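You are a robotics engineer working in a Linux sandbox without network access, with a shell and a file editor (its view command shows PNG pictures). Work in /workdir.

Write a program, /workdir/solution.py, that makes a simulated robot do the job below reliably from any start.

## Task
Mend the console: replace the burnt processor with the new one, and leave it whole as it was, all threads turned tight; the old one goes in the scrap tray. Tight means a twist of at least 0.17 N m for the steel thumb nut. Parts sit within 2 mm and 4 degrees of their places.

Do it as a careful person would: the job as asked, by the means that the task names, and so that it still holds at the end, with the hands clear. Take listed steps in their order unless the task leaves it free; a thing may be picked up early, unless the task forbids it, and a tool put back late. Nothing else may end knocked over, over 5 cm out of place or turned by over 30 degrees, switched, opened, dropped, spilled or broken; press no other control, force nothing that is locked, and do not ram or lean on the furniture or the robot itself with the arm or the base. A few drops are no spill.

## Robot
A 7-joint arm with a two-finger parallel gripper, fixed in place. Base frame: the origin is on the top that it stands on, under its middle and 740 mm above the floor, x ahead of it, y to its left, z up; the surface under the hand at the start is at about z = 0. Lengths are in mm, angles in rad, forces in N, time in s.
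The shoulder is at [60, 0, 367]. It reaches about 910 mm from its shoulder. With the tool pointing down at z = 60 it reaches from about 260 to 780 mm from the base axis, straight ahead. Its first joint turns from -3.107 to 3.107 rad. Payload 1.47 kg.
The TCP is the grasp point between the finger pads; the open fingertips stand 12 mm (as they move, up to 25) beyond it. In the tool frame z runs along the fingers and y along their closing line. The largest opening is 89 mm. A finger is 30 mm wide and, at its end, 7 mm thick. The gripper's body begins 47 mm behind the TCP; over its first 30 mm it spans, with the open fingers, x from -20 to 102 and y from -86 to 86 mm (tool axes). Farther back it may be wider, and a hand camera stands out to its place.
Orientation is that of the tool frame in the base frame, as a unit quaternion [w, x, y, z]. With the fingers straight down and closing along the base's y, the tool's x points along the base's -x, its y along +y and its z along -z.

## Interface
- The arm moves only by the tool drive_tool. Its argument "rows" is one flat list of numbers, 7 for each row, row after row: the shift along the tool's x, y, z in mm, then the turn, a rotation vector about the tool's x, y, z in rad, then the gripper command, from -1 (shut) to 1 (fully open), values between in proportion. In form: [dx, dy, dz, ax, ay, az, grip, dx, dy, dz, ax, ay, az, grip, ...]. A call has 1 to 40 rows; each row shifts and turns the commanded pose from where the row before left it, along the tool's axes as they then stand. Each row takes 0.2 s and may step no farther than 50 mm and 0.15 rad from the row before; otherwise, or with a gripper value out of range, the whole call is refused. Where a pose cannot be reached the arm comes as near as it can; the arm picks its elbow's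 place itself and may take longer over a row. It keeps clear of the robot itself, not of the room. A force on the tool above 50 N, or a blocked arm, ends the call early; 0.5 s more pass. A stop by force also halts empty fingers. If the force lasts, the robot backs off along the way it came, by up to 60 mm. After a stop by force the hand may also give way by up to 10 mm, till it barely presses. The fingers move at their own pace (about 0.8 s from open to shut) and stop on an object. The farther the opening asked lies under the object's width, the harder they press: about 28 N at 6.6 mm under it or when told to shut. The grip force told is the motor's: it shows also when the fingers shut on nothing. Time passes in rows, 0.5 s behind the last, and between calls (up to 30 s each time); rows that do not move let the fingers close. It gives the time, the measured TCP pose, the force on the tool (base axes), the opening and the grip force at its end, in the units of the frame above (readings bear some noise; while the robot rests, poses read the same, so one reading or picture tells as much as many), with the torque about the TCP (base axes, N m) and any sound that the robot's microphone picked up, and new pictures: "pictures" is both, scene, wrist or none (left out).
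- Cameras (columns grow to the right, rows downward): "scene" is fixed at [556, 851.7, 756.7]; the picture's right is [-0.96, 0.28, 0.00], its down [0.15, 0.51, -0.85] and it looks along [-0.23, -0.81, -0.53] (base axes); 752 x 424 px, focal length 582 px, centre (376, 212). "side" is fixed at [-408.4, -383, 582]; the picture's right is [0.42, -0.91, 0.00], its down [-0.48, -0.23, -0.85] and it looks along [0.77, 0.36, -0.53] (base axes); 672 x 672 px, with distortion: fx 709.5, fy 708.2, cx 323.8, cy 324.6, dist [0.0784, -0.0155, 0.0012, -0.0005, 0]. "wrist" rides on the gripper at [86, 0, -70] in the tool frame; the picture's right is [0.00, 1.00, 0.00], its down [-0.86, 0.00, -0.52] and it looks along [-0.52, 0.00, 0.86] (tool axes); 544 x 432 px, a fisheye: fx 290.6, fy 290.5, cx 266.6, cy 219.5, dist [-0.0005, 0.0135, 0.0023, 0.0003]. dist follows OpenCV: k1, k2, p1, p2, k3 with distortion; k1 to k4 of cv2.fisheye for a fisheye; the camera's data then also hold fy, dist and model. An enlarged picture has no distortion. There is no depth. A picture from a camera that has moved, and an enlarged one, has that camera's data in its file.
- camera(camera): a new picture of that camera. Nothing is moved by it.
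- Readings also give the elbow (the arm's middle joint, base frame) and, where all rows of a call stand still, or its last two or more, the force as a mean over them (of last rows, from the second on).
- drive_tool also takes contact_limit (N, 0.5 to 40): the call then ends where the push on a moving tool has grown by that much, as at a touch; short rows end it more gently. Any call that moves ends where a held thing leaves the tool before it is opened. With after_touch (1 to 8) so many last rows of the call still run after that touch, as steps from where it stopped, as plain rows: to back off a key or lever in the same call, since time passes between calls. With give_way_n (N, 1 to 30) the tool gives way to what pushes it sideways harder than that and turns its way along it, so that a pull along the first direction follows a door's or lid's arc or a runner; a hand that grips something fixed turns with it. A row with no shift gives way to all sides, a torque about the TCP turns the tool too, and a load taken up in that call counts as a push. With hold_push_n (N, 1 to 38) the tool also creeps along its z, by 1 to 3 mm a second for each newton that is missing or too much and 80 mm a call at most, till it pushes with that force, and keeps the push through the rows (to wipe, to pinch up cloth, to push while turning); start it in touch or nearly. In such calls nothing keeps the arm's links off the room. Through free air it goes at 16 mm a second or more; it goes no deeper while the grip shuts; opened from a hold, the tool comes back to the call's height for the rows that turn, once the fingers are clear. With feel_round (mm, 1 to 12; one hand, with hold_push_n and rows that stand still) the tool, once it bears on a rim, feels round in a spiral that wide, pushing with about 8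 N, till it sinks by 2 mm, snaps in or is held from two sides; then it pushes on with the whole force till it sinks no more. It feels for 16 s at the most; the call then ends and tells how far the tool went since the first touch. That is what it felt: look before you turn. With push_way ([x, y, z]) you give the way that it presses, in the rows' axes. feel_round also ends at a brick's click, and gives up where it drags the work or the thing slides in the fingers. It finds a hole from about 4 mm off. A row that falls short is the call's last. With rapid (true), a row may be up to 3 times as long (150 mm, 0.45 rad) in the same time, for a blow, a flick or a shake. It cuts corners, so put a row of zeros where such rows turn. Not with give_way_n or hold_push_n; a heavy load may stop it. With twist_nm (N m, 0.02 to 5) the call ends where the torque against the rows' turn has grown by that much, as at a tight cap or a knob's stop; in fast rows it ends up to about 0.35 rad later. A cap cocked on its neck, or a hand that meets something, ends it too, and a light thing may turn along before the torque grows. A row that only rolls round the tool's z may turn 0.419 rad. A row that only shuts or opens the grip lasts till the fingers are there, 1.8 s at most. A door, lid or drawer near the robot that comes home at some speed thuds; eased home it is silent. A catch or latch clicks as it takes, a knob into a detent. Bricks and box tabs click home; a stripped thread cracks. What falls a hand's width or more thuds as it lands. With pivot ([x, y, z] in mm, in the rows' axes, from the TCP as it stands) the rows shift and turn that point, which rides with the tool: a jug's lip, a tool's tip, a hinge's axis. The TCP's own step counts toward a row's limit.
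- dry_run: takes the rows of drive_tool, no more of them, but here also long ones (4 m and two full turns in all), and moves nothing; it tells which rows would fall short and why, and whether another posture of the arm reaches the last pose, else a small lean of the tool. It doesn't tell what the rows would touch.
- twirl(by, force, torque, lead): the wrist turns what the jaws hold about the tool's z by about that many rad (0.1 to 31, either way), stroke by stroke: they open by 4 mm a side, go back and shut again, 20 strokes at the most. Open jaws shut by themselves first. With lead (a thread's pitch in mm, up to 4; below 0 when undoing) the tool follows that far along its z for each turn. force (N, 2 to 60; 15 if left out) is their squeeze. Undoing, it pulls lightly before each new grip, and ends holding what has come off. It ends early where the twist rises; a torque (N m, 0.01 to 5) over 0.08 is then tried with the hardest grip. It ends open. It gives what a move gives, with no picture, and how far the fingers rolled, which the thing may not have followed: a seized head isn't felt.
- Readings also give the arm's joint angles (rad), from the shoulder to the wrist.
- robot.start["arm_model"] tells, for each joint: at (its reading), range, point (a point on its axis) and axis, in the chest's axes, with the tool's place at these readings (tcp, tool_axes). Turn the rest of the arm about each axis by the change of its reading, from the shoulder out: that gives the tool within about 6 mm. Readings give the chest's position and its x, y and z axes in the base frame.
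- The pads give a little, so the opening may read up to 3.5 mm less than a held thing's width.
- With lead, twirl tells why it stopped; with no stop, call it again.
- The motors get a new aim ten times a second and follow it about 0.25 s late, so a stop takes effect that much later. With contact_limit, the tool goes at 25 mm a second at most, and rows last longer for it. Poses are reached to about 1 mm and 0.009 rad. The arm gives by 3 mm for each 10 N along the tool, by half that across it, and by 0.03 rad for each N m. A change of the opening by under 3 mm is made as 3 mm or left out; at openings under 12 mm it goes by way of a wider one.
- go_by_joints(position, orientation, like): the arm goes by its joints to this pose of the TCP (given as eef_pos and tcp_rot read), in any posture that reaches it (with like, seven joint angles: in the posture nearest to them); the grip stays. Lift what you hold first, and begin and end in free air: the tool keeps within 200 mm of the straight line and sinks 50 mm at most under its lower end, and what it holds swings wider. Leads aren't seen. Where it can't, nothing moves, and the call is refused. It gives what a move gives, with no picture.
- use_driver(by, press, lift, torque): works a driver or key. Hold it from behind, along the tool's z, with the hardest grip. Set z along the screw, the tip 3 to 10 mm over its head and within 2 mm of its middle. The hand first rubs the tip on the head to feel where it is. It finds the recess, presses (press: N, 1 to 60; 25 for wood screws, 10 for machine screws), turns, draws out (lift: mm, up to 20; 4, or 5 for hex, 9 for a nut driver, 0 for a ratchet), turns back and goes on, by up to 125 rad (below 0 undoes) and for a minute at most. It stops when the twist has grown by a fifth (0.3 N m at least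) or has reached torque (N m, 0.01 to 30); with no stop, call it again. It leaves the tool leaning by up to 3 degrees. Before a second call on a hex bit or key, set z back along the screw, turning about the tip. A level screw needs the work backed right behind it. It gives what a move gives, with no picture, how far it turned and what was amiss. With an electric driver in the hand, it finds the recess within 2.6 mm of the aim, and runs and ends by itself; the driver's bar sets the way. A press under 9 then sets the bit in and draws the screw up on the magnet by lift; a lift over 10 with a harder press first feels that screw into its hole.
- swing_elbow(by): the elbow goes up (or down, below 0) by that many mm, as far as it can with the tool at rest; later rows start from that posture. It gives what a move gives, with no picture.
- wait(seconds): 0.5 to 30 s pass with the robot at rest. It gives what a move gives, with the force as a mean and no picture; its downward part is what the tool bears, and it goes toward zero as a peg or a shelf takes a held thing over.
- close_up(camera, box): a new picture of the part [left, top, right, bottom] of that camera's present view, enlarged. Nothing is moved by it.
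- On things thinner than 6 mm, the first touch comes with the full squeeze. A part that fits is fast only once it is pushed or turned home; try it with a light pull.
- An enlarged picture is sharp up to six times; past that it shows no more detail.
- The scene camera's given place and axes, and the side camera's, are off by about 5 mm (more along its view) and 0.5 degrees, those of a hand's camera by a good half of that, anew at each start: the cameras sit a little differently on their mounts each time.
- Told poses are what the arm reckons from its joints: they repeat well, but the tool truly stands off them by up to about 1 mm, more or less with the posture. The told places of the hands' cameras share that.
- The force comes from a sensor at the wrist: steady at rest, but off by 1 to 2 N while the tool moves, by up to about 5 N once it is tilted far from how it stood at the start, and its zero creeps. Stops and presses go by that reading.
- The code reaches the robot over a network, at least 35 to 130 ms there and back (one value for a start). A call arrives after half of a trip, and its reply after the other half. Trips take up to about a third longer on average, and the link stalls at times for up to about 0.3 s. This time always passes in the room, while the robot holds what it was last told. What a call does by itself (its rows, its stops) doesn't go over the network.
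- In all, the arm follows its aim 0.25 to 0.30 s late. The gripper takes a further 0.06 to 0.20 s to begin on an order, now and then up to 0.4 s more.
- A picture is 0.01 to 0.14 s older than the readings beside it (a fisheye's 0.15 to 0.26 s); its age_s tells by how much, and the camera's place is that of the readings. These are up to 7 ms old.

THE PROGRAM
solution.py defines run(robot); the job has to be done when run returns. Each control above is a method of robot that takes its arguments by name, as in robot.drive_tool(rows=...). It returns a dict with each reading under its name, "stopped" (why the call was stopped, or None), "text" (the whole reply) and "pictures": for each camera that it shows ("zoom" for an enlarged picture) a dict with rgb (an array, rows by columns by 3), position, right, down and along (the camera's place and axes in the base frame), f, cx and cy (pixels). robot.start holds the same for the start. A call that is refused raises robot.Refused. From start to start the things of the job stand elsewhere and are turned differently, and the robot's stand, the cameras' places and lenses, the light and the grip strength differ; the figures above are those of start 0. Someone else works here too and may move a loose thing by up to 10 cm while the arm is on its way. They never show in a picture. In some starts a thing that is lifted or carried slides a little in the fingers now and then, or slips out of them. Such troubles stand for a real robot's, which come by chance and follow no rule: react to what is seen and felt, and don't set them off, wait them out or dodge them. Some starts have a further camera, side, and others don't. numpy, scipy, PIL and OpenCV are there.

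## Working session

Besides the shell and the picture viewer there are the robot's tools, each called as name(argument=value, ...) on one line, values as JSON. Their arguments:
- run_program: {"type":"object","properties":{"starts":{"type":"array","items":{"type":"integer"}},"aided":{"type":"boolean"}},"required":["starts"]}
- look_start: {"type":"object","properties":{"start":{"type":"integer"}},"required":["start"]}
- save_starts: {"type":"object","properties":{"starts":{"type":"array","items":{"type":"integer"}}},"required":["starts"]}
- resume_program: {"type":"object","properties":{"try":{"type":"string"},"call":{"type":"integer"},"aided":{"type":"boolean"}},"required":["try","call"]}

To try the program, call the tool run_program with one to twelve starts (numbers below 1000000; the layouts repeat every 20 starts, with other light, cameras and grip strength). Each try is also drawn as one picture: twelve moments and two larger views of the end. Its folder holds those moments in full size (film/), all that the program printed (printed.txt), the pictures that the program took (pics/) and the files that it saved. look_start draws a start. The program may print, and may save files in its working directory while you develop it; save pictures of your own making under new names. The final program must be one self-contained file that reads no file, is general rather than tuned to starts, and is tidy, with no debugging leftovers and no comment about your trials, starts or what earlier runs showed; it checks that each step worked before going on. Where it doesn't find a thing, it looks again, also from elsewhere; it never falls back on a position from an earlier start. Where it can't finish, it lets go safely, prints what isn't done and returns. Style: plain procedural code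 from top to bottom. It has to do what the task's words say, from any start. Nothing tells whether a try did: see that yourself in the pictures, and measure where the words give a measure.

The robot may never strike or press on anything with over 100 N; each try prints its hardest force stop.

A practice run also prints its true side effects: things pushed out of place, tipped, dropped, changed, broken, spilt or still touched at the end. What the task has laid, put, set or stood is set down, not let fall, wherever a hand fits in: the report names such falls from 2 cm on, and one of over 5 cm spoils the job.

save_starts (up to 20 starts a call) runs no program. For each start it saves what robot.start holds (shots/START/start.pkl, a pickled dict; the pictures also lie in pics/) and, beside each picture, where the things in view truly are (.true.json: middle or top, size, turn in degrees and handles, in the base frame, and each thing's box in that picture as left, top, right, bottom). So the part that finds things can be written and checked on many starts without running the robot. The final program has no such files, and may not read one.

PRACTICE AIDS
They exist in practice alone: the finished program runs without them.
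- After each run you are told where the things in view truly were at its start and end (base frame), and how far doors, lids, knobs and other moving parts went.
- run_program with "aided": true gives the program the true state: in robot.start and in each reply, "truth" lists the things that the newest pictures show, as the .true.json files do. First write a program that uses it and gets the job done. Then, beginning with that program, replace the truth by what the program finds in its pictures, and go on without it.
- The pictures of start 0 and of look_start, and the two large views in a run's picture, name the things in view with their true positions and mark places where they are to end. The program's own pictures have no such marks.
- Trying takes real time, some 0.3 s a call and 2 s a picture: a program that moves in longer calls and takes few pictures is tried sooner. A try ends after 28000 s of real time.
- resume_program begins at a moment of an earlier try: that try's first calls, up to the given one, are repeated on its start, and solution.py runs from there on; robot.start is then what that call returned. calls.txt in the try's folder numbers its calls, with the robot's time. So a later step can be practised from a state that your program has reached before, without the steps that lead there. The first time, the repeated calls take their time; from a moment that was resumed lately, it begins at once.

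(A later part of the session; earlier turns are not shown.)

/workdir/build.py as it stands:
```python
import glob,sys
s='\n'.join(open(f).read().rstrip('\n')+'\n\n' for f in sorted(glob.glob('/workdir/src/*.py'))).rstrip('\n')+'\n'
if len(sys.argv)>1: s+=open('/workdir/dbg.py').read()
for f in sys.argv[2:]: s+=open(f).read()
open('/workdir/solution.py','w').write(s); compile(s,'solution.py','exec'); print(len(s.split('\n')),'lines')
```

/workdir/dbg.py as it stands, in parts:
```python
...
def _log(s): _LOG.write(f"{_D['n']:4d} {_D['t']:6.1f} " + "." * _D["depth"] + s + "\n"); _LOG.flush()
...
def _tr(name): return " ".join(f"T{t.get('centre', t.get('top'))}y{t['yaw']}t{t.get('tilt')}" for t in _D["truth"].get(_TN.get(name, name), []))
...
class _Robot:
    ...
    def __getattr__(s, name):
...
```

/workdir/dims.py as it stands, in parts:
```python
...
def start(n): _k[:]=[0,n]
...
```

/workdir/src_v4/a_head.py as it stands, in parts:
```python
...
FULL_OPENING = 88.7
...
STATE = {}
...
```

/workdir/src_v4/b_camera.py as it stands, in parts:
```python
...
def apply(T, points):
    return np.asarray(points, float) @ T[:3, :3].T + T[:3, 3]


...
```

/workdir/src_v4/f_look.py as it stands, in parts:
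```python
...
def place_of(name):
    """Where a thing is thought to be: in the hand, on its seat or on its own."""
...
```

View /workdir/runs/021_start108/film.png

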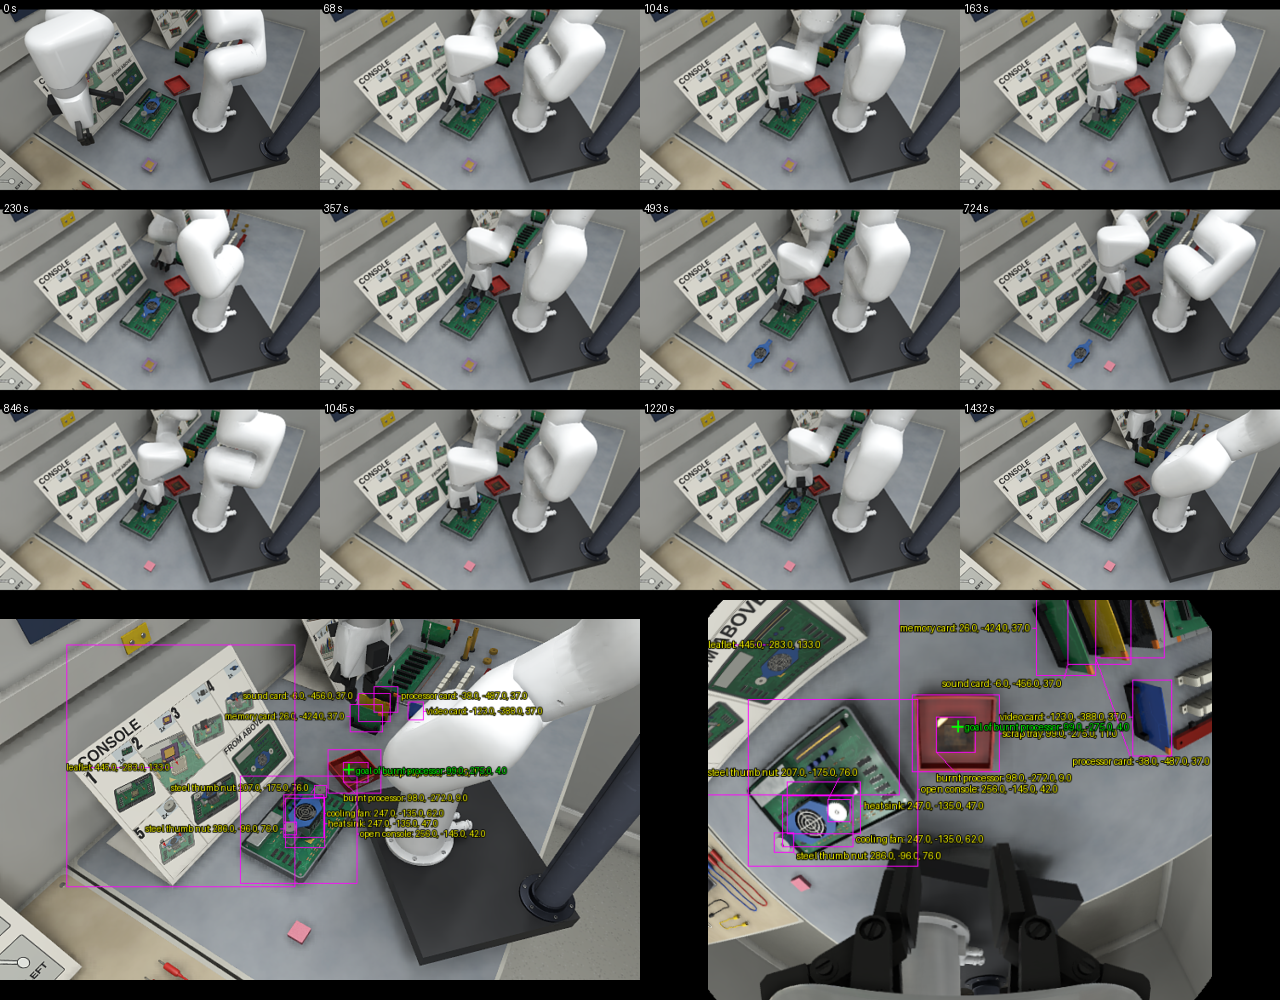

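```bash
cd /workdir; ls runs/021_start108 | head; sed -n '1,4p;930,945p' runs/021_start108/calls.txt | cut -c1-260; grep -c . runs/021_start108/calls.txt; for d in runs/021_start*; do echo "$d $(grep -c 'left the tool' $d/calls.txt) $(grep -n 'torque grew' $d/calls.txt | cut -d: -f1 | tr '\n' ' ')"; done
```

```text
calls.txt
film
film.png
pics
printed.txt
solution.py
1 13.8 s drive_tool
2 15.8 s go_by_joints
3 16.9 s wait
4 17.1 s close_up
930 1385.6 s drive_tool
931 1386.8 s wait
932 1386.9 s close_up
933 1388.2 s wait
934 1388.3 s close_up
935 1391.8 s drive_tool
936 1393.0 s wait
937 1393.1 s close_up
938 1394.4 s wait
939 1394.5 s close_up
940 1396.6 s drive_tool
941 1398.1 s drive_tool
942 1399.0 s drive_tool
943 1400.1 s wait
944 1402.2 s drive_tool
945 1403.1 s drive_tool
960
runs/021_start100 0 
runs/021_start101 0 
runs/021_start102 0 
runs/021_start103 0 
runs/021_start104 0 
runs/021_start105 0 
runs/021_start106 0 
runs/021_start107 0 
runs/021_start108 0 
runs/021_start109 0 
runs/021_start110 0 
runs/021_start111 0 
```

```bash
cd /workdir && cat x_drop.py
```

```text
_dr, _co, _gr = drive, carry_over, get_ready
_PLAN = {}
def get_ready(robot):
    rng = np.random.default_rng(int(robot.start["pictures"]["wrist"]["rgb"].sum()) % 100000)
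    for name in ("first nut", "second nut", "fan", "heat sink", "burnt processor", "new processor"):
        for phase in ("off", "on"):
            if rng.random() < 0.45: _PLAN[name, phase] = rng.uniform(0, 0.5) if phase == "off" else rng.uniform(0.4, 0.95)
    _log(f"PLAN {_PLAN}")
    _gr(robot)
def carry_over(robot, tool):
    key = (STATE["held"], "on" if distance(tool, place_of("console")) < 70 else "off")
    if key in _PLAN: _D["drop"] = _PLAN.pop(key)
    return _co(robot, tool)
def drive(robot, targets, step=45.0, **o):
    f = _D.pop("drop", None)
    if f is None: return _dr(robot, targets, step, **o)
    k = max(1, int(f * (len(targets) - 1)))
    _dr(robot, targets[:k]); STATE["opening"] = STATE["width"] + 14
    _dr(robot, targets[k:k + 1]); set_fingers(robot, STATE["opening"]); robot.wait(seconds=1.0)
    robot.camera(camera="wrist"); robot.camera(camera="scene")
    _log(f"DROP {STATE['held']} at {_f(STATE['tool'])} local {np.round((np.linalg.inv(place_of('console')) @ STATE['tool'])[:2, 3])} {_tr(STATE['held'])}")
    return False
```

```bash
cd /workdir && cat > x_slip.py <<'E'
_lf, _gr, _RB = lift, get_ready, _Robot
_S = dict(at=None)
def get_ready(robot):
    _S["rng"] = np.random.default_rng(int(robot.start["pictures"]["wrist"]["rgb"].sum()) % 100000)
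    _gr(robot)
def lift(robot, name, T):
    _S["at"] = _D["t"] + 1.1 + _S["rng"].uniform(1, 9.5) if _S["rng"].random() < 0.4 else None
    return _lf(robot, name, T)
def run_down(robot, name): pass
def back_off(robot, name): pass
def tighten(robot, name): pass
class _Robot(_RB):
    def drive_tool(s, **k):
        call = _RB.__getattr__(s, "drive_tool")
        if _S["at"] is None or STATE["held"] is None: return call(**k)
        rows = np.reshape(k["rows"], (-1, 7)).copy()
        if rows[0, 6] > -0.99: return call(**k)
        dur = np.maximum(0.2, np.linalg.norm(rows[:, :3], axis=1) / 25) if "contact_limit" in k else np.full(len(rows), 0.2)
        late = np.flatnonzero(_D["t"] + np.cumsum(dur) > _S["at"])
        if len(late) == 0 or not np.abs(rows[:, :6]).any(): return call(**k)
        _S["at"] = None
        rows = rows[:late[0] + 3]; rows[late[0]:, 6] = 2 * (STATE["width"] + 5) / FULL_OPENING - 1
        k["rows"] = rows.ravel().tolist(); call(**k)
        s.wait(seconds=0.6)
        r = call(rows=[0, 0, 0, 0, 0, 0, -1]); r["stopped"] = "the held thing left the tool"
        s.camera(camera="wrist"); s.camera(camera="scene")
        _log(f"DROP {STATE['held']} at {r['eef_pos']} local {np.round(apply(np.linalg.inv(place_of('console')), r['eef_pos'])[:2])} w{r['grip_width']} {_tr(STATE['held'])}")
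        return r
E
python3 build.py debug x_slip.py
```

```text
1511 lines
```

run_program(starts=[120,121,122,123,124,125,126,127,128,130,133,138], aided=true)

```text
start 120: the program ran to its end; ended at 765 s after 530 calls; force stops 0; side effects: none; picture: runs/022_start120/film.png
truly, at the start (base frame, mm): new processor middle [380.0, 86.0, 15.0], turned -135.0 degrees; heat sink middle [321.0, -137.0, 47.0], turned -135.0 degrees; cooling fan middle [321.0, -137.0, 62.0], turned -135.0 degrees; steel thumb nut middle [361.0, -98.0, 76.0], turned -135.0 degrees; steel thumb nut middle [281.0, -177.0, 76.0], turned -135.0 degrees; scrap tray top [137.0, -309.0, 4.0], turned 47.0 degrees; red patch lead middle [549.0, 183.0, 3.0]; red plug middle [614.0, 94.0, 6.0], turned 45.0 degrees; red plug middle [639.0, 118.0, 6.0], turned 45.0 degrees; blue patch lead middle [598.0, 233.0, 3.0]; blue plug middle [664.0, 143.0, 6.0], turned 45.0 degrees; blue plug middle [688.0, 167.0, 6.0], turned 45.0 degrees; open console middle [331.0, -147.0, 42.0], turned -135.0 degrees; yellow plug middle [632.0, 365.0, 6.0], turned -45.0 degrees; yellow plug middle [608.0, 389.0, 6.0], turned -45.0 degrees
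truly, at the end (base frame, mm): new processor middle [383.0, 82.0, 15.0], turned -135.0 degrees; heat sink middle [305.0, 68.0, 19.0], turned -144.0 degrees; cooling fan middle [470.0, 10.0, 8.0], turned -135.0 degrees; steel thumb nut middle [343.0, 11.0, 7.0], turned 34.0 degrees; steel thumb nut middle [188.0, -228.0, 7.0], turned 79.0 degrees; burnt processor middle [170.0, -256.0, 12.0], turned 137.0 degrees; scrap tray top [136.0, -310.0, 4.0], turned 47.0 degrees; open console middle [330.0, -147.0, 42.0], turned -135.0 degrees; leaflet middle [489.0, -317.0, 133.0], turned -133.0 degrees; scrap tray middle [136.0, -310.0, 11.0], turned -133.0 degrees; memory card middle [97.0, -424.0, 37.0], turned -135.0 degrees
Stopped: the fingers could not get round the burnt processor. Not done: scrap the burnt processor, put on the new processor, put on the heat sink, put on the fan, put on the first nut, run down the first nut, back off the first nut, put on the second nut, run down the second nut, tighten the second nut, tighten the first nut, tighten the second nut, scrap the burnt processor.
t 765.0 calls 530

start 121: the program ran to its end; ended at 159 s after 71 calls; force stops 0; side effects: none; picture: runs/022_start121/film.png
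truly, at the start (base frame, mm): new processor middle [730.0, -208.0, 15.0], turned -180.0 degrees; heat sink middle [530.0, -324.0, 47.0], turned 180.0 degrees; cooling fan middle [530.0, -324.0, 62.0], turned -180.0 degrees; steel thumb nut middle [586.0, -324.0, 76.0], turned -180.0 degrees; steel thumb nut middle [474.0, -324.0, 76.0], turned -180.0 degrees; scrap tray top [315.0, -254.0, 4.0], turned 32.0 degrees; scrap tray middle [315.0, -254.0, 11.0], turned -148.0 degrees; memory card middle [169.0, -368.0, 37.0], turned -180.0 degrees; video card middle [89.0, -238.0, 37.0], turned -180.0 degrees; open console middle [530.0, -338.0, 42.0], turned -180.0 degrees; sound card middle [124.0, -368.0, 37.0], turned -180.0 degrees; processor card middle [79.0, -368.0, 37.0], turned -180.0 degrees
truly, at the end (base frame, mm): new processor middle [730.0, -208.0, 15.0], turned -180.0 degrees; heat sink middle [530.0, -324.0, 47.0], turned 180.0 degrees; cooling fan middle [530.0, -324.0, 62.0], turned -180.0 degrees; steel thumb nut middle [586.0, -324.0, 76.0], turned -180.0 degrees; steel thumb nut middle [474.0, -324.0, 76.0], turned -180.0 degrees; scrap tray top [315.0, -254.0, 4.0], turned 32.0 degrees; memory card middle [169.0, -368.0, 37.0], turned -180.0 degrees; sound card middle [124.0, -368.0, 37.0], turned -180.0 degrees; processor card middle [79.0, -368.0, 37.0], turned -180.0 degrees; video card middle [89.0, -238.0, 37.0], turned -180.0 degrees; scrap tray middle [315.0, -254.0, 11.0], turned -148.0 degrees
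Stopped: the console was not found. Not done: take off the first nut, take off the second nut, take off the fan, take off the heat sink, scrap the burnt processor, put on the new processor, put on the heat sink, put on the fan, put on the first nut, run down the first nut, back off the first nut, put on the second nut, run down the second nut, tighten the second nut, tighten the first nut, tighten the second nut, scrap the burnt processor.
t 158.2 calls 71

start 122: the program ran to its end; ended at 382 s after 285 calls; force stops 0; side effects: none; picture: runs/022_start122/film.png
truly, at the start (base frame, mm): new processor middle [208.0, 630.0, 15.0], turned -90.0 degrees; heat sink middle [324.0, 430.0, 47.0], turned -90.0 degrees; cooling fan middle [324.0, 430.0, 62.0], turned -90.0 degrees; steel thumb nut middle [324.0, 486.0, 76.0], turned -90.0 degrees; steel thumb nut middle [324.0, 374.0, 76.0], turned -90.0 degrees; scrap tray top [452.0, 194.0, 4.0], turned 92.0 degrees; open console middle [338.0, 430.0, 42.0], turned -90.0 degrees; leaflet middle [553.0, 476.0, 133.0], turned -95.0 degrees; scrap tray middle [452.0, 194.0, 11.0], turned -88.0 degrees; memory card middle [368.0, 69.0, 37.0], turned -90.0 degrees; sound card middle [368.0, 24.0, 37.0], turned -90.0 degrees
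truly, at the end (base frame, mm): new processor middle [204.0, 630.0, 15.0], turned -100.0 degrees; heat sink middle [324.0, 430.0, 48.0], turned -90.0 degrees; cooling fan middle [324.0, 430.0, 63.0], turned -90.0 degrees; steel thumb nut middle [234.0, 607.0, 7.0], turned -2.0 degrees; steel thumb nut middle [324.0, 374.0, 76.0], turned -90.0 degrees; scrap tray top [452.0, 194.0, 4.0], turned 92.0 degrees; open console middle [338.0, 430.0, 42.0], turned -90.0 degrees; red patch lead middle [258.0, 818.0, 3.0]; red plug middle [368.0, 801.0, 6.0], turned 90.0 degrees; red plug middle [368.0, 835.0, 6.0], turned 90.0 degrees; blue patch lead middle [258.0, 888.0, 3.0]; leaflet middle [553.0, 476.0, 133.0], turned -95.0 degrees; blue plug middle [368.0, 871.0, 6.0], turned 90.0 degrees; blue plug middle [368.0, 905.0, 6.0], turned 90.0 degrees
Stopped: the first nut could not be located. Not done: take off the first nut, take off the second nut, take off the fan, take off the heat sink, scrap the burnt processor, put on the new processor, put on the heat sink, put on the fan, put on the first nut, run down the first nut, back off the first nut, put on the second nut, run down the second nut, tighten the second nut, tighten the first nut, tighten the second nut, scrap the burnt processor.
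t 381.6 calls 285

start 123: the program ran to its end; ended at 1124 s after 889 calls; force stops 0; side effects: none; picture: runs/022_start123/film.png
truly, at the start (base frame, mm): new processor middle [416.0, 122.0, 15.0], turned -135.0 degrees; heat sink middle [356.0, -102.0, 47.0], turned -135.0 degrees; cooling fan middle [356.0, -102.0, 62.0], turned -135.0 degrees; steel thumb nut middle [396.0, -62.0, 76.0], turned -135.0 degrees; steel thumb nut middle [317.0, -141.0, 76.0], turned -135.0 degrees; scrap tray top [226.0, -249.0, 4.0], turned 17.0 degrees; leaflet middle [522.0, -288.0, 133.0], turned -134.0 degrees; open console middle [366.0, -112.0, 42.0], turned -135.0 degrees; scrap tray middle [226.0, -249.0, 11.0], turned -163.0 degrees; memory card middle [132.0, -388.0, 37.0], turned -135.0 degrees; sound card middle [100.0, -420.0, 37.0], turned -135.0 degrees
truly, at the end (base frame, mm): new processor middle [356.0, -102.0, 25.0], turned -135.0 degrees; heat sink middle [356.0, -102.0, 48.0], turned -135.0 degrees; cooling fan middle [356.0, -102.0, 62.0], turned -135.0 degrees; steel thumb nut middle [395.0, -63.0, 76.0], turned 45.0 degrees; steel thumb nut middle [502.0, 297.0, 12.0], turned -112.0 degrees; burnt processor middle [226.0, -250.0, 9.0], turned 108.0 degrees; scrap tray top [226.0, -249.0, 4.0], turned 17.0 degrees; open console middle [366.0, -112.0, 42.0], turned -135.0 degrees; leaflet middle [522.0, -288.0, 133.0], turned -134.0 degrees; scrap tray middle [226.0, -249.0, 11.0], turned -163.0 degrees; memory card middle [132.0, -388.0, 37.0], turned -135.0 degrees; red plug middle [650.0, 129.0, 6.0], turned 45.0 degrees
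Stopped: the second nut was not found. Not done: put on the second nut, run down the second nut, tighten the second nut, tighten the first nut, tighten the second nut, scrap the burnt processor.
t 1123.5 calls 889

start 124: the program ran to its end; ended at 1073 s after 793 calls; force stops 0; side effects: none; picture: runs/022_start124/film.png
truly, at the start (base frame, mm): new processor middle [663.0, 369.0, 15.0], turned -135.0 degrees; heat sink middle [604.0, 146.0, 47.0], turned -135.0 degrees; cooling fan middle [604.0, 146.0, 62.0], turned -135.0 degrees; steel thumb nut middle [644.0, 185.0, 76.0], turned -135.0 degrees; steel thumb nut middle [564.0, 106.0, 76.0], turned -135.0 degrees; scrap tray top [460.0, 38.0, 4.0], turned 42.0 degrees; sound card middle [348.0, -173.0, 37.0], turned -135.0 degrees; memory card middle [380.0, -141.0, 37.0], turned -135.0 degrees; processor card middle [316.0, -205.0, 37.0], turned -135.0 degrees; leaflet middle [330.0, -486.0, 133.0], turned -135.0 degrees; leaflet middle [704.0, -106.0, 133.0], turned -134.0 degrees; video card middle [231.0, -106.0, 37.0], turned -135.0 degrees; scrap tray middle [460.0, 38.0, 11.0], turned -138.0 degrees; guide comb middle [108.0, -250.0, 18.0], turned -135.0 degrees
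truly, at the end (base frame, mm): new processor middle [604.0, 146.0, 25.0], turned -135.0 degrees; heat sink middle [603.0, 146.0, 48.0], turned -135.0 degrees; cooling fan middle [604.0, 146.0, 63.0], turned -135.0 degrees; steel thumb nut middle [643.0, 185.0, 81.0], turned 96.0 degrees; steel thumb nut middle [429.0, 310.0, 7.0], turned -48.0 degrees; burnt processor middle [459.0, 35.0, 9.0], turned -132.0 degrees; scrap tray top [460.0, 38.0, 4.0], turned 42.0 degrees; open console middle [613.0, 136.0, 42.0], turned -135.0 degrees; scrap tray middle [460.0, 38.0, 11.0], turned -138.0 degrees
Stopped: the second nut could not be fitted. Not done: put on the second nut, run down the second nut, tighten the second nut, tighten the first nut, tighten the second nut, scrap the burnt processor.
t 1072.9 calls 793

start 125: the program ran to its end; ended at 349 s after 293 calls; force stops 0; side effects: none; picture: runs/022_start125/film.png
truly, at the start (base frame, mm): new processor middle [380.0, 86.0, 15.0], turned -135.0 degrees; heat sink middle [321.0, -137.0, 47.0], turned -135.0 degrees; cooling fan middle [321.0, -137.0, 62.0], turned -135.0 degrees; steel thumb nut middle [361.0, -98.0, 76.0], turned -135.0 degrees; steel thumb nut middle [281.0, -177.0, 76.0], turned -135.0 degrees; scrap tray top [137.0, -253.0, 4.0], turned 41.0 degrees; memory card middle [97.0, -424.0, 37.0], turned -135.0 degrees; sound card middle [65.0, -456.0, 37.0], turned -135.0 degrees; processor card middle [33.0, -487.0, 37.0], turned -135.0 degrees; scrap tray middle [137.0, -253.0, 11.0], turned -139.0 degrees; video card middle [-52.0, -388.0, 37.0], turned -135.0 degrees; leaflet middle [508.0, -277.0, 133.0], turned -129.0 degrees; leaflet middle [47.0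, -768.0, 133.0], turned -135.0 degrees; open console middle [331.0, -147.0, 42.0], turned -135.0 degrees
truly, at the end (base frame, mm): new processor middle [380.0, 86.0, 15.0], turned -135.0 degrees; heat sink middle [320.0, -137.0, 48.0], turned -134.0 degrees; cooling fan middle [320.0, -137.0, 63.0], turned -134.0 degrees; steel thumb nut middle [396.0, -119.0, 28.0], turned -153.0 degrees; steel thumb nut middle [281.0, -177.0, 76.0], turned -135.0 degrees; scrap tray top [137.0, -253.0, 4.0], turned 41.0 degrees; open console middle [330.0, -147.0, 42.0], turned -135.0 degrees; leaflet middle [508.0, -277.0, 133.0], turned -129.0 degrees; scrap tray middle [137.0, -253.0, 11.0], turned -139.0 degrees; memory card middle [97.0, -424.0, 37.0], turned -135.0 degrees; red plug middle [614.0, 94.0, 6.0], turned 45.0 degrees
Stopped: the first nut was not found. Not done: take off the first nut, take off the second nut, take off the fan, take off the heat sink, scrap the burnt processor, put on the new processor, put on the heat sink, put on the fan, put on the first nut, run down the first nut, back off the first nut, put on the second nut, run down the second nut, tighten the second nut, tighten the first nut, tighten the second nut, scrap the burnt processor.
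t 349.3 calls 293

start 126: the program ran to its end; ended at 1717 s after 1501 calls; force stops 0; side effects: none; picture: runs/022_start126/film.png
truly, at the start (base frame, mm): new processor middle [734.0, 440.0, 15.0], turned -135.0 degrees; heat sink middle [675.0, 216.0, 47.0], turned -135.0 degrees; cooling fan middle [675.0, 216.0, 62.0], turned -135.0 degrees; steel thumb nut middle [714.0, 256.0, 76.0], turned -135.0 degrees; steel thumb nut middle [635.0, 177.0, 76.0], turned -135.0 degrees; scrap tray top [453.0, 108.0, 4.0], turned 49.0 degrees; memory card middle [450.0, -70.0, 37.0], turned -135.0 degrees; sound card middle [418.0, -102.0, 37.0], turned -135.0 degrees; scrap tray middle [453.0, 108.0, 11.0], turned -131.0 degrees; processor card middle [387.0, -134.0, 37.0], turned -135.0 degrees; video card middle [302.0, -35.0, 37.0], turned -135.0 degrees; leaflet middle [773.0, 9.0, 133.0], turned -133.0 degrees; open console middle [685.0, 206.0, 42.0], turned -135.0 degrees; guide comb middle [179.0, -179.0, 18.0], turned -135.0 degrees
truly, at the end (base frame, mm): 
Stopped: the first nut could not be located. Not done: put on the first nut, run down the first nut, back off the first nut, put on the second nut, run down the second nut, tighten the second nut, tighten the first nut, tighten the second nut, scrap the burnt processor.
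t 1717.2 calls 1501

start 127: the program ran to its end; ended at 1370 s after 1004 calls; force stops 0; side effects: none; picture: runs/022_start127/film.png
truly, at the start (base frame, mm): new processor middle [208.0, 630.0, 15.0], turned -90.0 degrees; heat sink middle [324.0, 430.0, 47.0], turned -90.0 degrees; cooling fan middle [324.0, 430.0, 62.0], turned -90.0 degrees; steel thumb nut middle [324.0, 486.0, 76.0], turned -90.0 degrees; steel thumb nut middle [324.0, 374.0, 76.0], turned -90.0 degrees; scrap tray top [297.0, 210.0, 4.0], turned 66.0 degrees; memory card middle [368.0, 69.0, 37.0], turned -90.0 degrees; sound card middle [368.0, 24.0, 37.0], turned -90.0 degrees; processor card middle [368.0, -21.0, 37.0], turned -90.0 degrees; leaflet middle [535.0, 340.0, 133.0], turned -90.0 degrees; video card middle [238.0, -11.0, 37.0], turned -90.0 degrees; scrap tray middle [297.0, 210.0, 11.0], turned -114.0 degrees; leaflet middle [577.0, -210.0, 133.0], turned -90.0 degrees
truly, at the end (base frame, mm): new processor middle [324.0, 430.0, 25.0], turned -90.0 degrees; heat sink middle [324.0, 430.0, 48.0], turned -90.0 degrees; cooling fan middle [324.0, 430.0, 63.0], turned -90.0 degrees; steel thumb nut middle [324.0, 486.0, 81.0], turned 131.0 degrees; steel thumb nut middle [324.0, 374.0, 81.0], turned 134.0 degrees; burnt processor middle [299.0, 209.0, 9.0], turned -113.0 degrees; scrap tray top [298.0, 210.0, 4.0], turned 66.0 degrees; scrap tray middle [298.0, 210.0, 11.0], turned -114.0 degrees; memory card middle [368.0, 69.0, 37.0], turned -90.0 degrees; sound card middle [368.0, 24.0, 37.0], turned -90.0 degrees; leaflet middle [535.0, 340.0, 133.0], turned -90.0 degrees; video card middle [238.0, -11.0, 37.0], turned -90.0 degrees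; processor card middle [368.0, -21.0, 37.0], turned -90.0 degrees; open console middle [338.0, 430.0, 42.0], turned -90.0 degrees
The console is mended, and the burnt processor is in the scrap tray.
t 1369.9 calls 1004

start 128: the program ran to its end; ended at 682 s after 514 calls; force stops 0; side effects: none; picture: runs/022_start128/film.png
truly, at the start (base frame, mm): new processor middle [310.0, 86.0, 15.0], turned -135.0 degrees; heat sink middle [250.0, -137.0, 47.0], turned -135.0 degrees; cooling fan middle [250.0, -137.0, 62.0], turned -135.0 degrees; steel thumb nut middle [290.0, -98.0, 76.0], turned -135.0 degrees; steel thumb nut middle [211.0, -177.0, 76.0], turned -135.0 degrees; scrap tray top [99.0, -274.0, 4.0], turned 17.0 degrees; memory card middle [26.0, -424.0, 37.0], turned -135.0 degrees; sound card middle [-6.0, -456.0, 37.0], turned -135.0 degrees; processor card middle [-38.0, -487.0, 37.0], turned -135.0 degrees; scrap tray middle [99.0, -274.0, 11.0], turned -163.0 degrees; leaflet middle [445.0, -283.0, 133.0], turned -136.0 degrees; video card middle [-123.0, -388.0, 37.0], turned -135.0 degrees; leaflet middle [-24.0, -768.0, 133.0], turned -135.0 degrees; open console middle [260.0, -147.0, 42.0], turned -135.0 degrees
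truly, at the end (base frame, mm): 
Stopped: the second nut was not found. Not done: take off the second nut, take off the fan, take off the heat sink, scrap the burnt processor, put on the new processor, put on the heat sink, put on the fan, put on the first nut, run down the first nut, back off the first nut, put on the second nut, run down the second nut, tighten the second nut, tighten the first nut, tighten the second nut, scrap the burnt processor.
t 682.0 calls 514

start 130: the program ran to its end; ended at 1355 s after 1076 calls; force stops 0; side effects: none; picture: runs/022_start130/film.png
truly, at the start (base frame, mm): new processor middle [730.0, -208.0, 15.0], turned -180.0 degrees; heat sink middle [530.0, -324.0, 47.0], turned 180.0 degrees; cooling fan middle [530.0, -324.0, 62.0], turned -180.0 degrees; steel thumb nut middle [586.0, -324.0, 76.0], turned -180.0 degrees; steel thumb nut middle [474.0, -324.0, 76.0], turned -180.0 degrees; scrap tray top [313.0, -285.0, 4.0], turned 13.0 degrees
truly, at the end (base frame, mm): new processor middle [530.0, -324.0, 25.0], turned -180.0 degrees; heat sink middle [530.0, -324.0, 48.0], turned -180.0 degrees; cooling fan middle [529.0, -324.0, 63.0], turned -180.0 degrees; steel thumb nut middle [582.0, -191.0, 7.0], turned -45.0 degrees; steel thumb nut middle [528.0, -231.0, 7.0], turned -10.0 degrees; burnt processor middle [310.0, -286.0, 9.0], turned -167.0 degrees; scrap tray top [313.0, -285.0, 4.0], turned 13.0 degrees; open console middle [530.0, -338.0, 42.0], turned -180.0 degrees; scrap tray middle [313.0, -285.0, 11.0], turned -167.0 degrees; leaflet middle [543.0, -546.0, 133.0], turned 178.0 degrees; red patch lead middle [918.0, -259.0, 3.0]; red plug middle [901.0, -368.0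, 6.0], turned 0.0 degrees
Stopped: the first nut could not be located. Not done: put on the first nut, run down the first nut, back off the first nut, put on the second nut, run down the second nut, tighten the second nut, tighten the first nut, tighten the second nut, scrap the burnt processor.
t 1355.4 calls 1076

start 133: the program ran to its end; ended at 612 s after 378 calls; force stops 0; side effects: none; picture: runs/022_start133/film.png
truly, at the start (base frame, mm): new processor middle [380.0, 157.0, 15.0], turned -135.0 degrees; heat sink middle [321.0, -67.0, 47.0], turned -135.0 degrees; cooling fan middle [321.0, -67.0, 62.0], turned -135.0 degrees; steel thumb nut middle [361.0, -27.0, 76.0], turned -135.0 degrees; steel thumb nut middle [281.0, -106.0, 76.0], turned -135.0 degrees; scrap tray top [181.0, -285.0, 4.0], turned 18.0 degrees; open console middle [331.0, -76.0, 42.0], turned -135.0 degrees; red patch lead middle [549.0, 254.0, 3.0]; red plug middle [615.0, 165.0, 6.0], turned 45.0 degrees; leaflet middle [506.0, -234.0, 133.0], turned -137.0 degrees
truly, at the end (base frame, mm): new processor middle [380.0, 157.0, 15.0], turned -135.0 degrees; heat sink middle [321.0, -67.0, 48.0], turned -135.0 degrees; cooling fan middle [289.0, -44.0, 51.0], turned -100.0 degrees; steel thumb nut middle [416.0, 67.0, 7.0], turned 97.0 degrees; steel thumb nut middle [296.0, 86.0, 7.0], turned 99.0 degrees; scrap tray top [181.0, -285.0, 4.0], turned 18.0 degrees; open console middle [330.0, -76.0, 42.0], turned -135.0 degrees; leaflet middle [506.0, -234.0, 133.0], turned -137.0 degrees; scrap tray middle [181.0, -285.0, 11.0], turned -162.0 degrees; memory card middle [97.0, -353.0, 37.0], turned -135.0 degrees; red plug middle [615.0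, 165.0, 6.0], turned 45.0 degrees
Stopped: the fan was not found. Not done: take off the fan, take off the heat sink, scrap the burnt processor, put on the new processor, put on the heat sink, put on the fan, put on the first nut, run down the first nut, back off the first nut, put on the second nut, run down the second nut, tighten the second nut, tighten the first nut, tighten the second nut, scrap the burnt processor.
t 612.0 calls 378

start 138: the program ran to its end; ended at 1018 s after 653 calls; force stops 1, the hardest at 86 N; side effects: none; picture: runs/022_start138/film.png
truly, at the start (base frame, mm): new processor middle [158.0, 280.0, 15.0], turned -90.0 degrees; heat sink middle [274.0, 80.0, 47.0], turned -90.0 degrees; cooling fan middle [274.0, 80.0, 62.0], turned -90.0 degrees; steel thumb nut middle [274.0, 136.0, 76.0], turned -90.0 degrees; steel thumb nut middle [274.0, 24.0, 76.0], turned -90.0 degrees; scrap tray top [318.0, -165.0, 4.0], turned 86.0 degrees; leaflet middle [524.0, 117.0, 133.0], turned -90.0 degrees; open console middle [288.0, 80.0, 42.0], turned -90.0 degrees; scrap tray middle [318.0, -165.0, 11.0], turned -94.0 degrees
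truly, at the end (base frame, mm): new processor middle [274.0, 80.0, 25.0], turned -91.0 degrees; heat sink middle [274.0, 81.0, 48.0], turned -91.0 degrees; cooling fan middle [326.0, 227.0, 13.0], turned -77.0 degrees; steel thumb nut middle [236.0, 326.0, 7.0], turned 132.0 degrees; steel thumb nut middle [217.0, -202.0, 7.0], turned 114.0 degrees; burnt processor middle [316.0, -169.0, 9.0], turned 174.0 degrees; scrap tray top [318.0, -165.0, 4.0], turned 86.0 degrees; leaflet middle [524.0, 117.0, 133.0], turned -90.0 degrees; open console middle [288.0, 80.0, 42.0], turned -91.0 degrees; red plug middle [318.0, 451.0, 6.0], turned 90.0 degrees; red plug middle [318.0, 485.0, 6.0], turned 90.0 degrees; red patch lead middle [209.0, 468.0, 3.0]; blue plug middle [318.0, 521.0, 6.0], turned 90.0 degrees; blue plug middle [318.0, 555.0, 6.0], turned 90.0 degrees; blue patch lead middle [208.0, 538.0, 3.0]
Stopped: the fan could not be located. Not done: put on the fan, put on the first nut, run down the first nut, back off the first nut, put on the second nut, run down the second nut, tighten the second nut, tighten the first nut, tighten the second nut, scrap the burnt processor.
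t 1018.4 calls 653
```

```bash
cd /workdir; for d in runs/022_start*; do echo "== $d"; grep "DROP" $d/log.txt | sed 's/\.*DROP//' | cut -c1-200; done; cut -c1-200 runs/022_start121/log.txt | head -30
```

```text
== runs/022_start120
 267  384.4  second nut at [177.1, -233.4, 121.7] local [-170.   33.] w0.0 T[323.0, 32.0, 7.0]y98.0t0 T[179.0, -233.0, 7.0]y79.0t0
 322  461.4  heat sink at [300.0, 93.3, 139.1] local [148. 178.] w0.0 T[305.0, 68.0, 19.0]y-144.0t0
 355  508.1  burnt processor at [148.5, -281.4, 69.9] local [-224.   19.] w0.0 T[170.0, -256.0, 12.0]y137.0t31
== runs/022_start121
== runs/022_start122
 146  224.3  first nut at [324.9, 604.3, 66.8] local [174.  -1.] w0.0 T[234.0, 607.0, 7.0]y-2.0t180 T[324.0, 374.0, 76.0]y-90.0t0
== runs/022_start123
 147  219.3  first nut at [477.1, 16.4, 49.5] local [170.  -2.] w0.0 T[477.0, 16.0, 7.0]y85.0t0 T[317.0, -142.0, 76.0]y-135.0t0
 263  370.2  second nut at [518.9, 56.9, 125.0] local [228.  -2.] w0.0 T[477.0, 16.0, 7.0]y85.0t0 T[502.0, 297.0, 12.0]y-112.0t90
 528  749.0  first nut at [445.9, -19.9, 140.1] local [122.  -6.] w0.0 T[478.0, 16.0, 120.0]y85.0t0 T[502.0, 297.0, 12.0]y-112.0t90
== runs/022_start124
 266  383.4  second nut at [473.3, 201.4, 68.0] local [-53. 132.] w0.0 T[549.0, 276.0, 7.0]y97.0t0 T[428.0, 318.0, 7.0]y-47.0t180
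 407  563.1  burnt processor at [458.0, 37.9, 54.9] local [-180.   27.] w0.0 T[459.0, 35.0, 9.0]y-132.0t0
 790 1065.8  second nut at [430.0, 319.0, 50.8] local [  0. 246.] w0.0 T[643.0, 185.0, 81.0]y96.0t0 T[429.0, 310.0, 7.0]y-48.0t180
== runs/022_start125
 141  205.0  first nut at [359.8, -97.9, 140.2] local [55. -1.] w0.0 T[396.0, -119.0, 28.0]y-153.0t90 T[281.0, -177.0, 76.0]y-135.0t0
== runs/022_start126
 263  374.6  second nut at [569.0, 289.0, 127.9] local [-25. 127.] w0.0 T[622.0, 348.0, 7.0]y101.0t0 T[548.0, 292.0, 7.0]y29.0t180
 692  790.1  second nut at [551.7, 295.9, 140.9] local [-32. 144.] w0.0 T[622.0, 348.0, 7.0]y101.0t0 T[534.0, 308.0, 7.0]y54.0t180
 749  846.4  fan at [675.1, 216.4, 140.0] local [-1.  0.] w0.0 T[674.0, 216.0, 62.0]y-135.0t0
1052 1229.6  heat sink at [433.4, 262.5, 119.9] local [-139.  204.] w0.0 T[414.0, 284.0, 19.0]y-125.0t0
1080 1264.3  heat sink at [414.3, 284.4, 86.4] local [-137.  233.] w0.0 T[423.0, 280.0, 19.0]y-124.0t0
1107 1302.3  heat sink at [675.7, 217.3, 126.5] local [0. 1.] w0.0 T[675.0, 216.0, 48.0]y-135.0t0
1133 1336.7  fan at [577.0, 416.3, 139.3] local [ 71. 211.] w0.0 T[572.0, 414.0, 8.0]y-134.0t0
1197 1420.6  first nut at [714.5, 256.0, 140.6] local [55.  0.] w0.0 T[654.0, 334.0, 7.0]y13.0t180 T[534.0, 308.0, 7.0]y54.0t180
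1300 1523.3  first nut at [655.7, 333.7, 98.0] local [68. 97.] w0.0 T[655.0, 333.0, 16.0]y13.0t180 T[534.0, 308.0, 7.0]y54.0t180
== runs/022_start127
 291  410.1  fan at [324.0, 430.9, 140.3] local [-0. -0.] w0.0 T[323.0, 430.0, 62.0]y-90.0t0
 433  606.6  new processor at [207.7, 630.4, 54.2] local [200. 115.] w0.0 T[208.0, 630.0, 15.0]y-91.0t0
 457  640.2  new processor at [243.2, 506.9, 70.9] local [77. 80.] w0.0 T[236.0, 544.0, 5.0]y-87.0t0
 515  731.6  new processor at [236.0, 465.6, 72.0] local [35. 87.] w0.0 T[227.0, 500.0, 9.0]y-141.0t13
 871 1207.5  fan at [174.2, 483.8, 82.6] local [ 53. 149.] w0.0 T[176.0, 479.0, 8.0]y-90.0t0
 942 1297.9  first nut at [324.9, 486.2, 126.8] local [55. -1.] w0.0 T[324.0, 486.0, 81.0]y131.0t0 T[193.0, 376.0, 7.0]y135.0t0
== runs/022_start128
 142  218.7  first nut at [290.6, -97.4, 129.8] local [57. -1.] w0.0 T[290.0, -98.0, 81.0]y92.0t0 T[211.0, -177.0, 76.0]y-135.0t0
 433  602.4  second nut at [-28.6, -257.3, 125.0] local [-280.  114.] w0.0 T[120.0, -396.0, 7.0]y48.0t0 T[-28.0, -257.0, 120.0]y63.0t1
== runs/022_start130
 258  395.2  second nut at [476.5, -192.5, 67.5] local [-53. 131.] w0.0 T[585.0, -192.0, 7.0]y47.0t0 T[528.0, -231.0, 7.0]y-10.0t0
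 367  550.0  burnt processor at [310.5, -285.5, 54.6] local [-219.   39.] w0.0 T[310.0, -286.0, 9.0]y-167.0t0
 530  773.7  first nut at [584.3, -193.0, 81.0] local [ 55. 130.] w0.0 T[587.0, -132.0, 7.0]y-45.0t180 T[528.0, -231.0, 7.0]y-10.0t0
== runs/022_start133
 286  430.2  fan at [320.4, -66.6, 140.2] local [1. 1.] w0.0 T[319.0, -65.0, 79.0]y-129.0t1
 344  517.2  fan at [309.3, -27.4, 139.9] local [21. 37.] w0.0 T[289.0, -44.0, 51.0]y-100.0t52
== runs/022_start138
 352  536.0  burnt processor at [320.6, 78.5, 70.1] local [ -1. -48.] w0.0 T[284.0, 79.0, 28.0]y-94.0t7
 391  592.9  burnt processor at [320.7, -166.3, 56.8] local [-245.  -51.] w0.0 T[316.0, -169.0, 9.0]y174.0t0
 500  771.4  fan at [310.4, 290.5, 139.9] local [211. -34.] w0.0 T[315.0, 289.0, 8.0]y-67.0t0
 521  806.5  fan at [315.1, 288.2, 101.8] local [208. -38.] w0.0 T[318.0, 292.0, 8.0]y-66.0t0
 548  852.2  fan at [319.6, 218.6, 141.0] local [139. -44.] w0.0 T[326.0, 227.0, 13.0]y-77.0t14
   0    0.0 > find_console 
  14   40.1 < find_console  = P(526.3,-324.2,0.0 y0.2 t0.0) 
  14   40.1 > calibrate 
  26   61.5 .> find_console 
  28   75.6 ..! go_by_joints {} [528.1, -330.0, 350.5] w88.8 F[0.2, 0.0, -0.2] j[ 0.  -0.6] 
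  71  158.2 > withdraw 
  71  158.2 < withdraw  = None 
```

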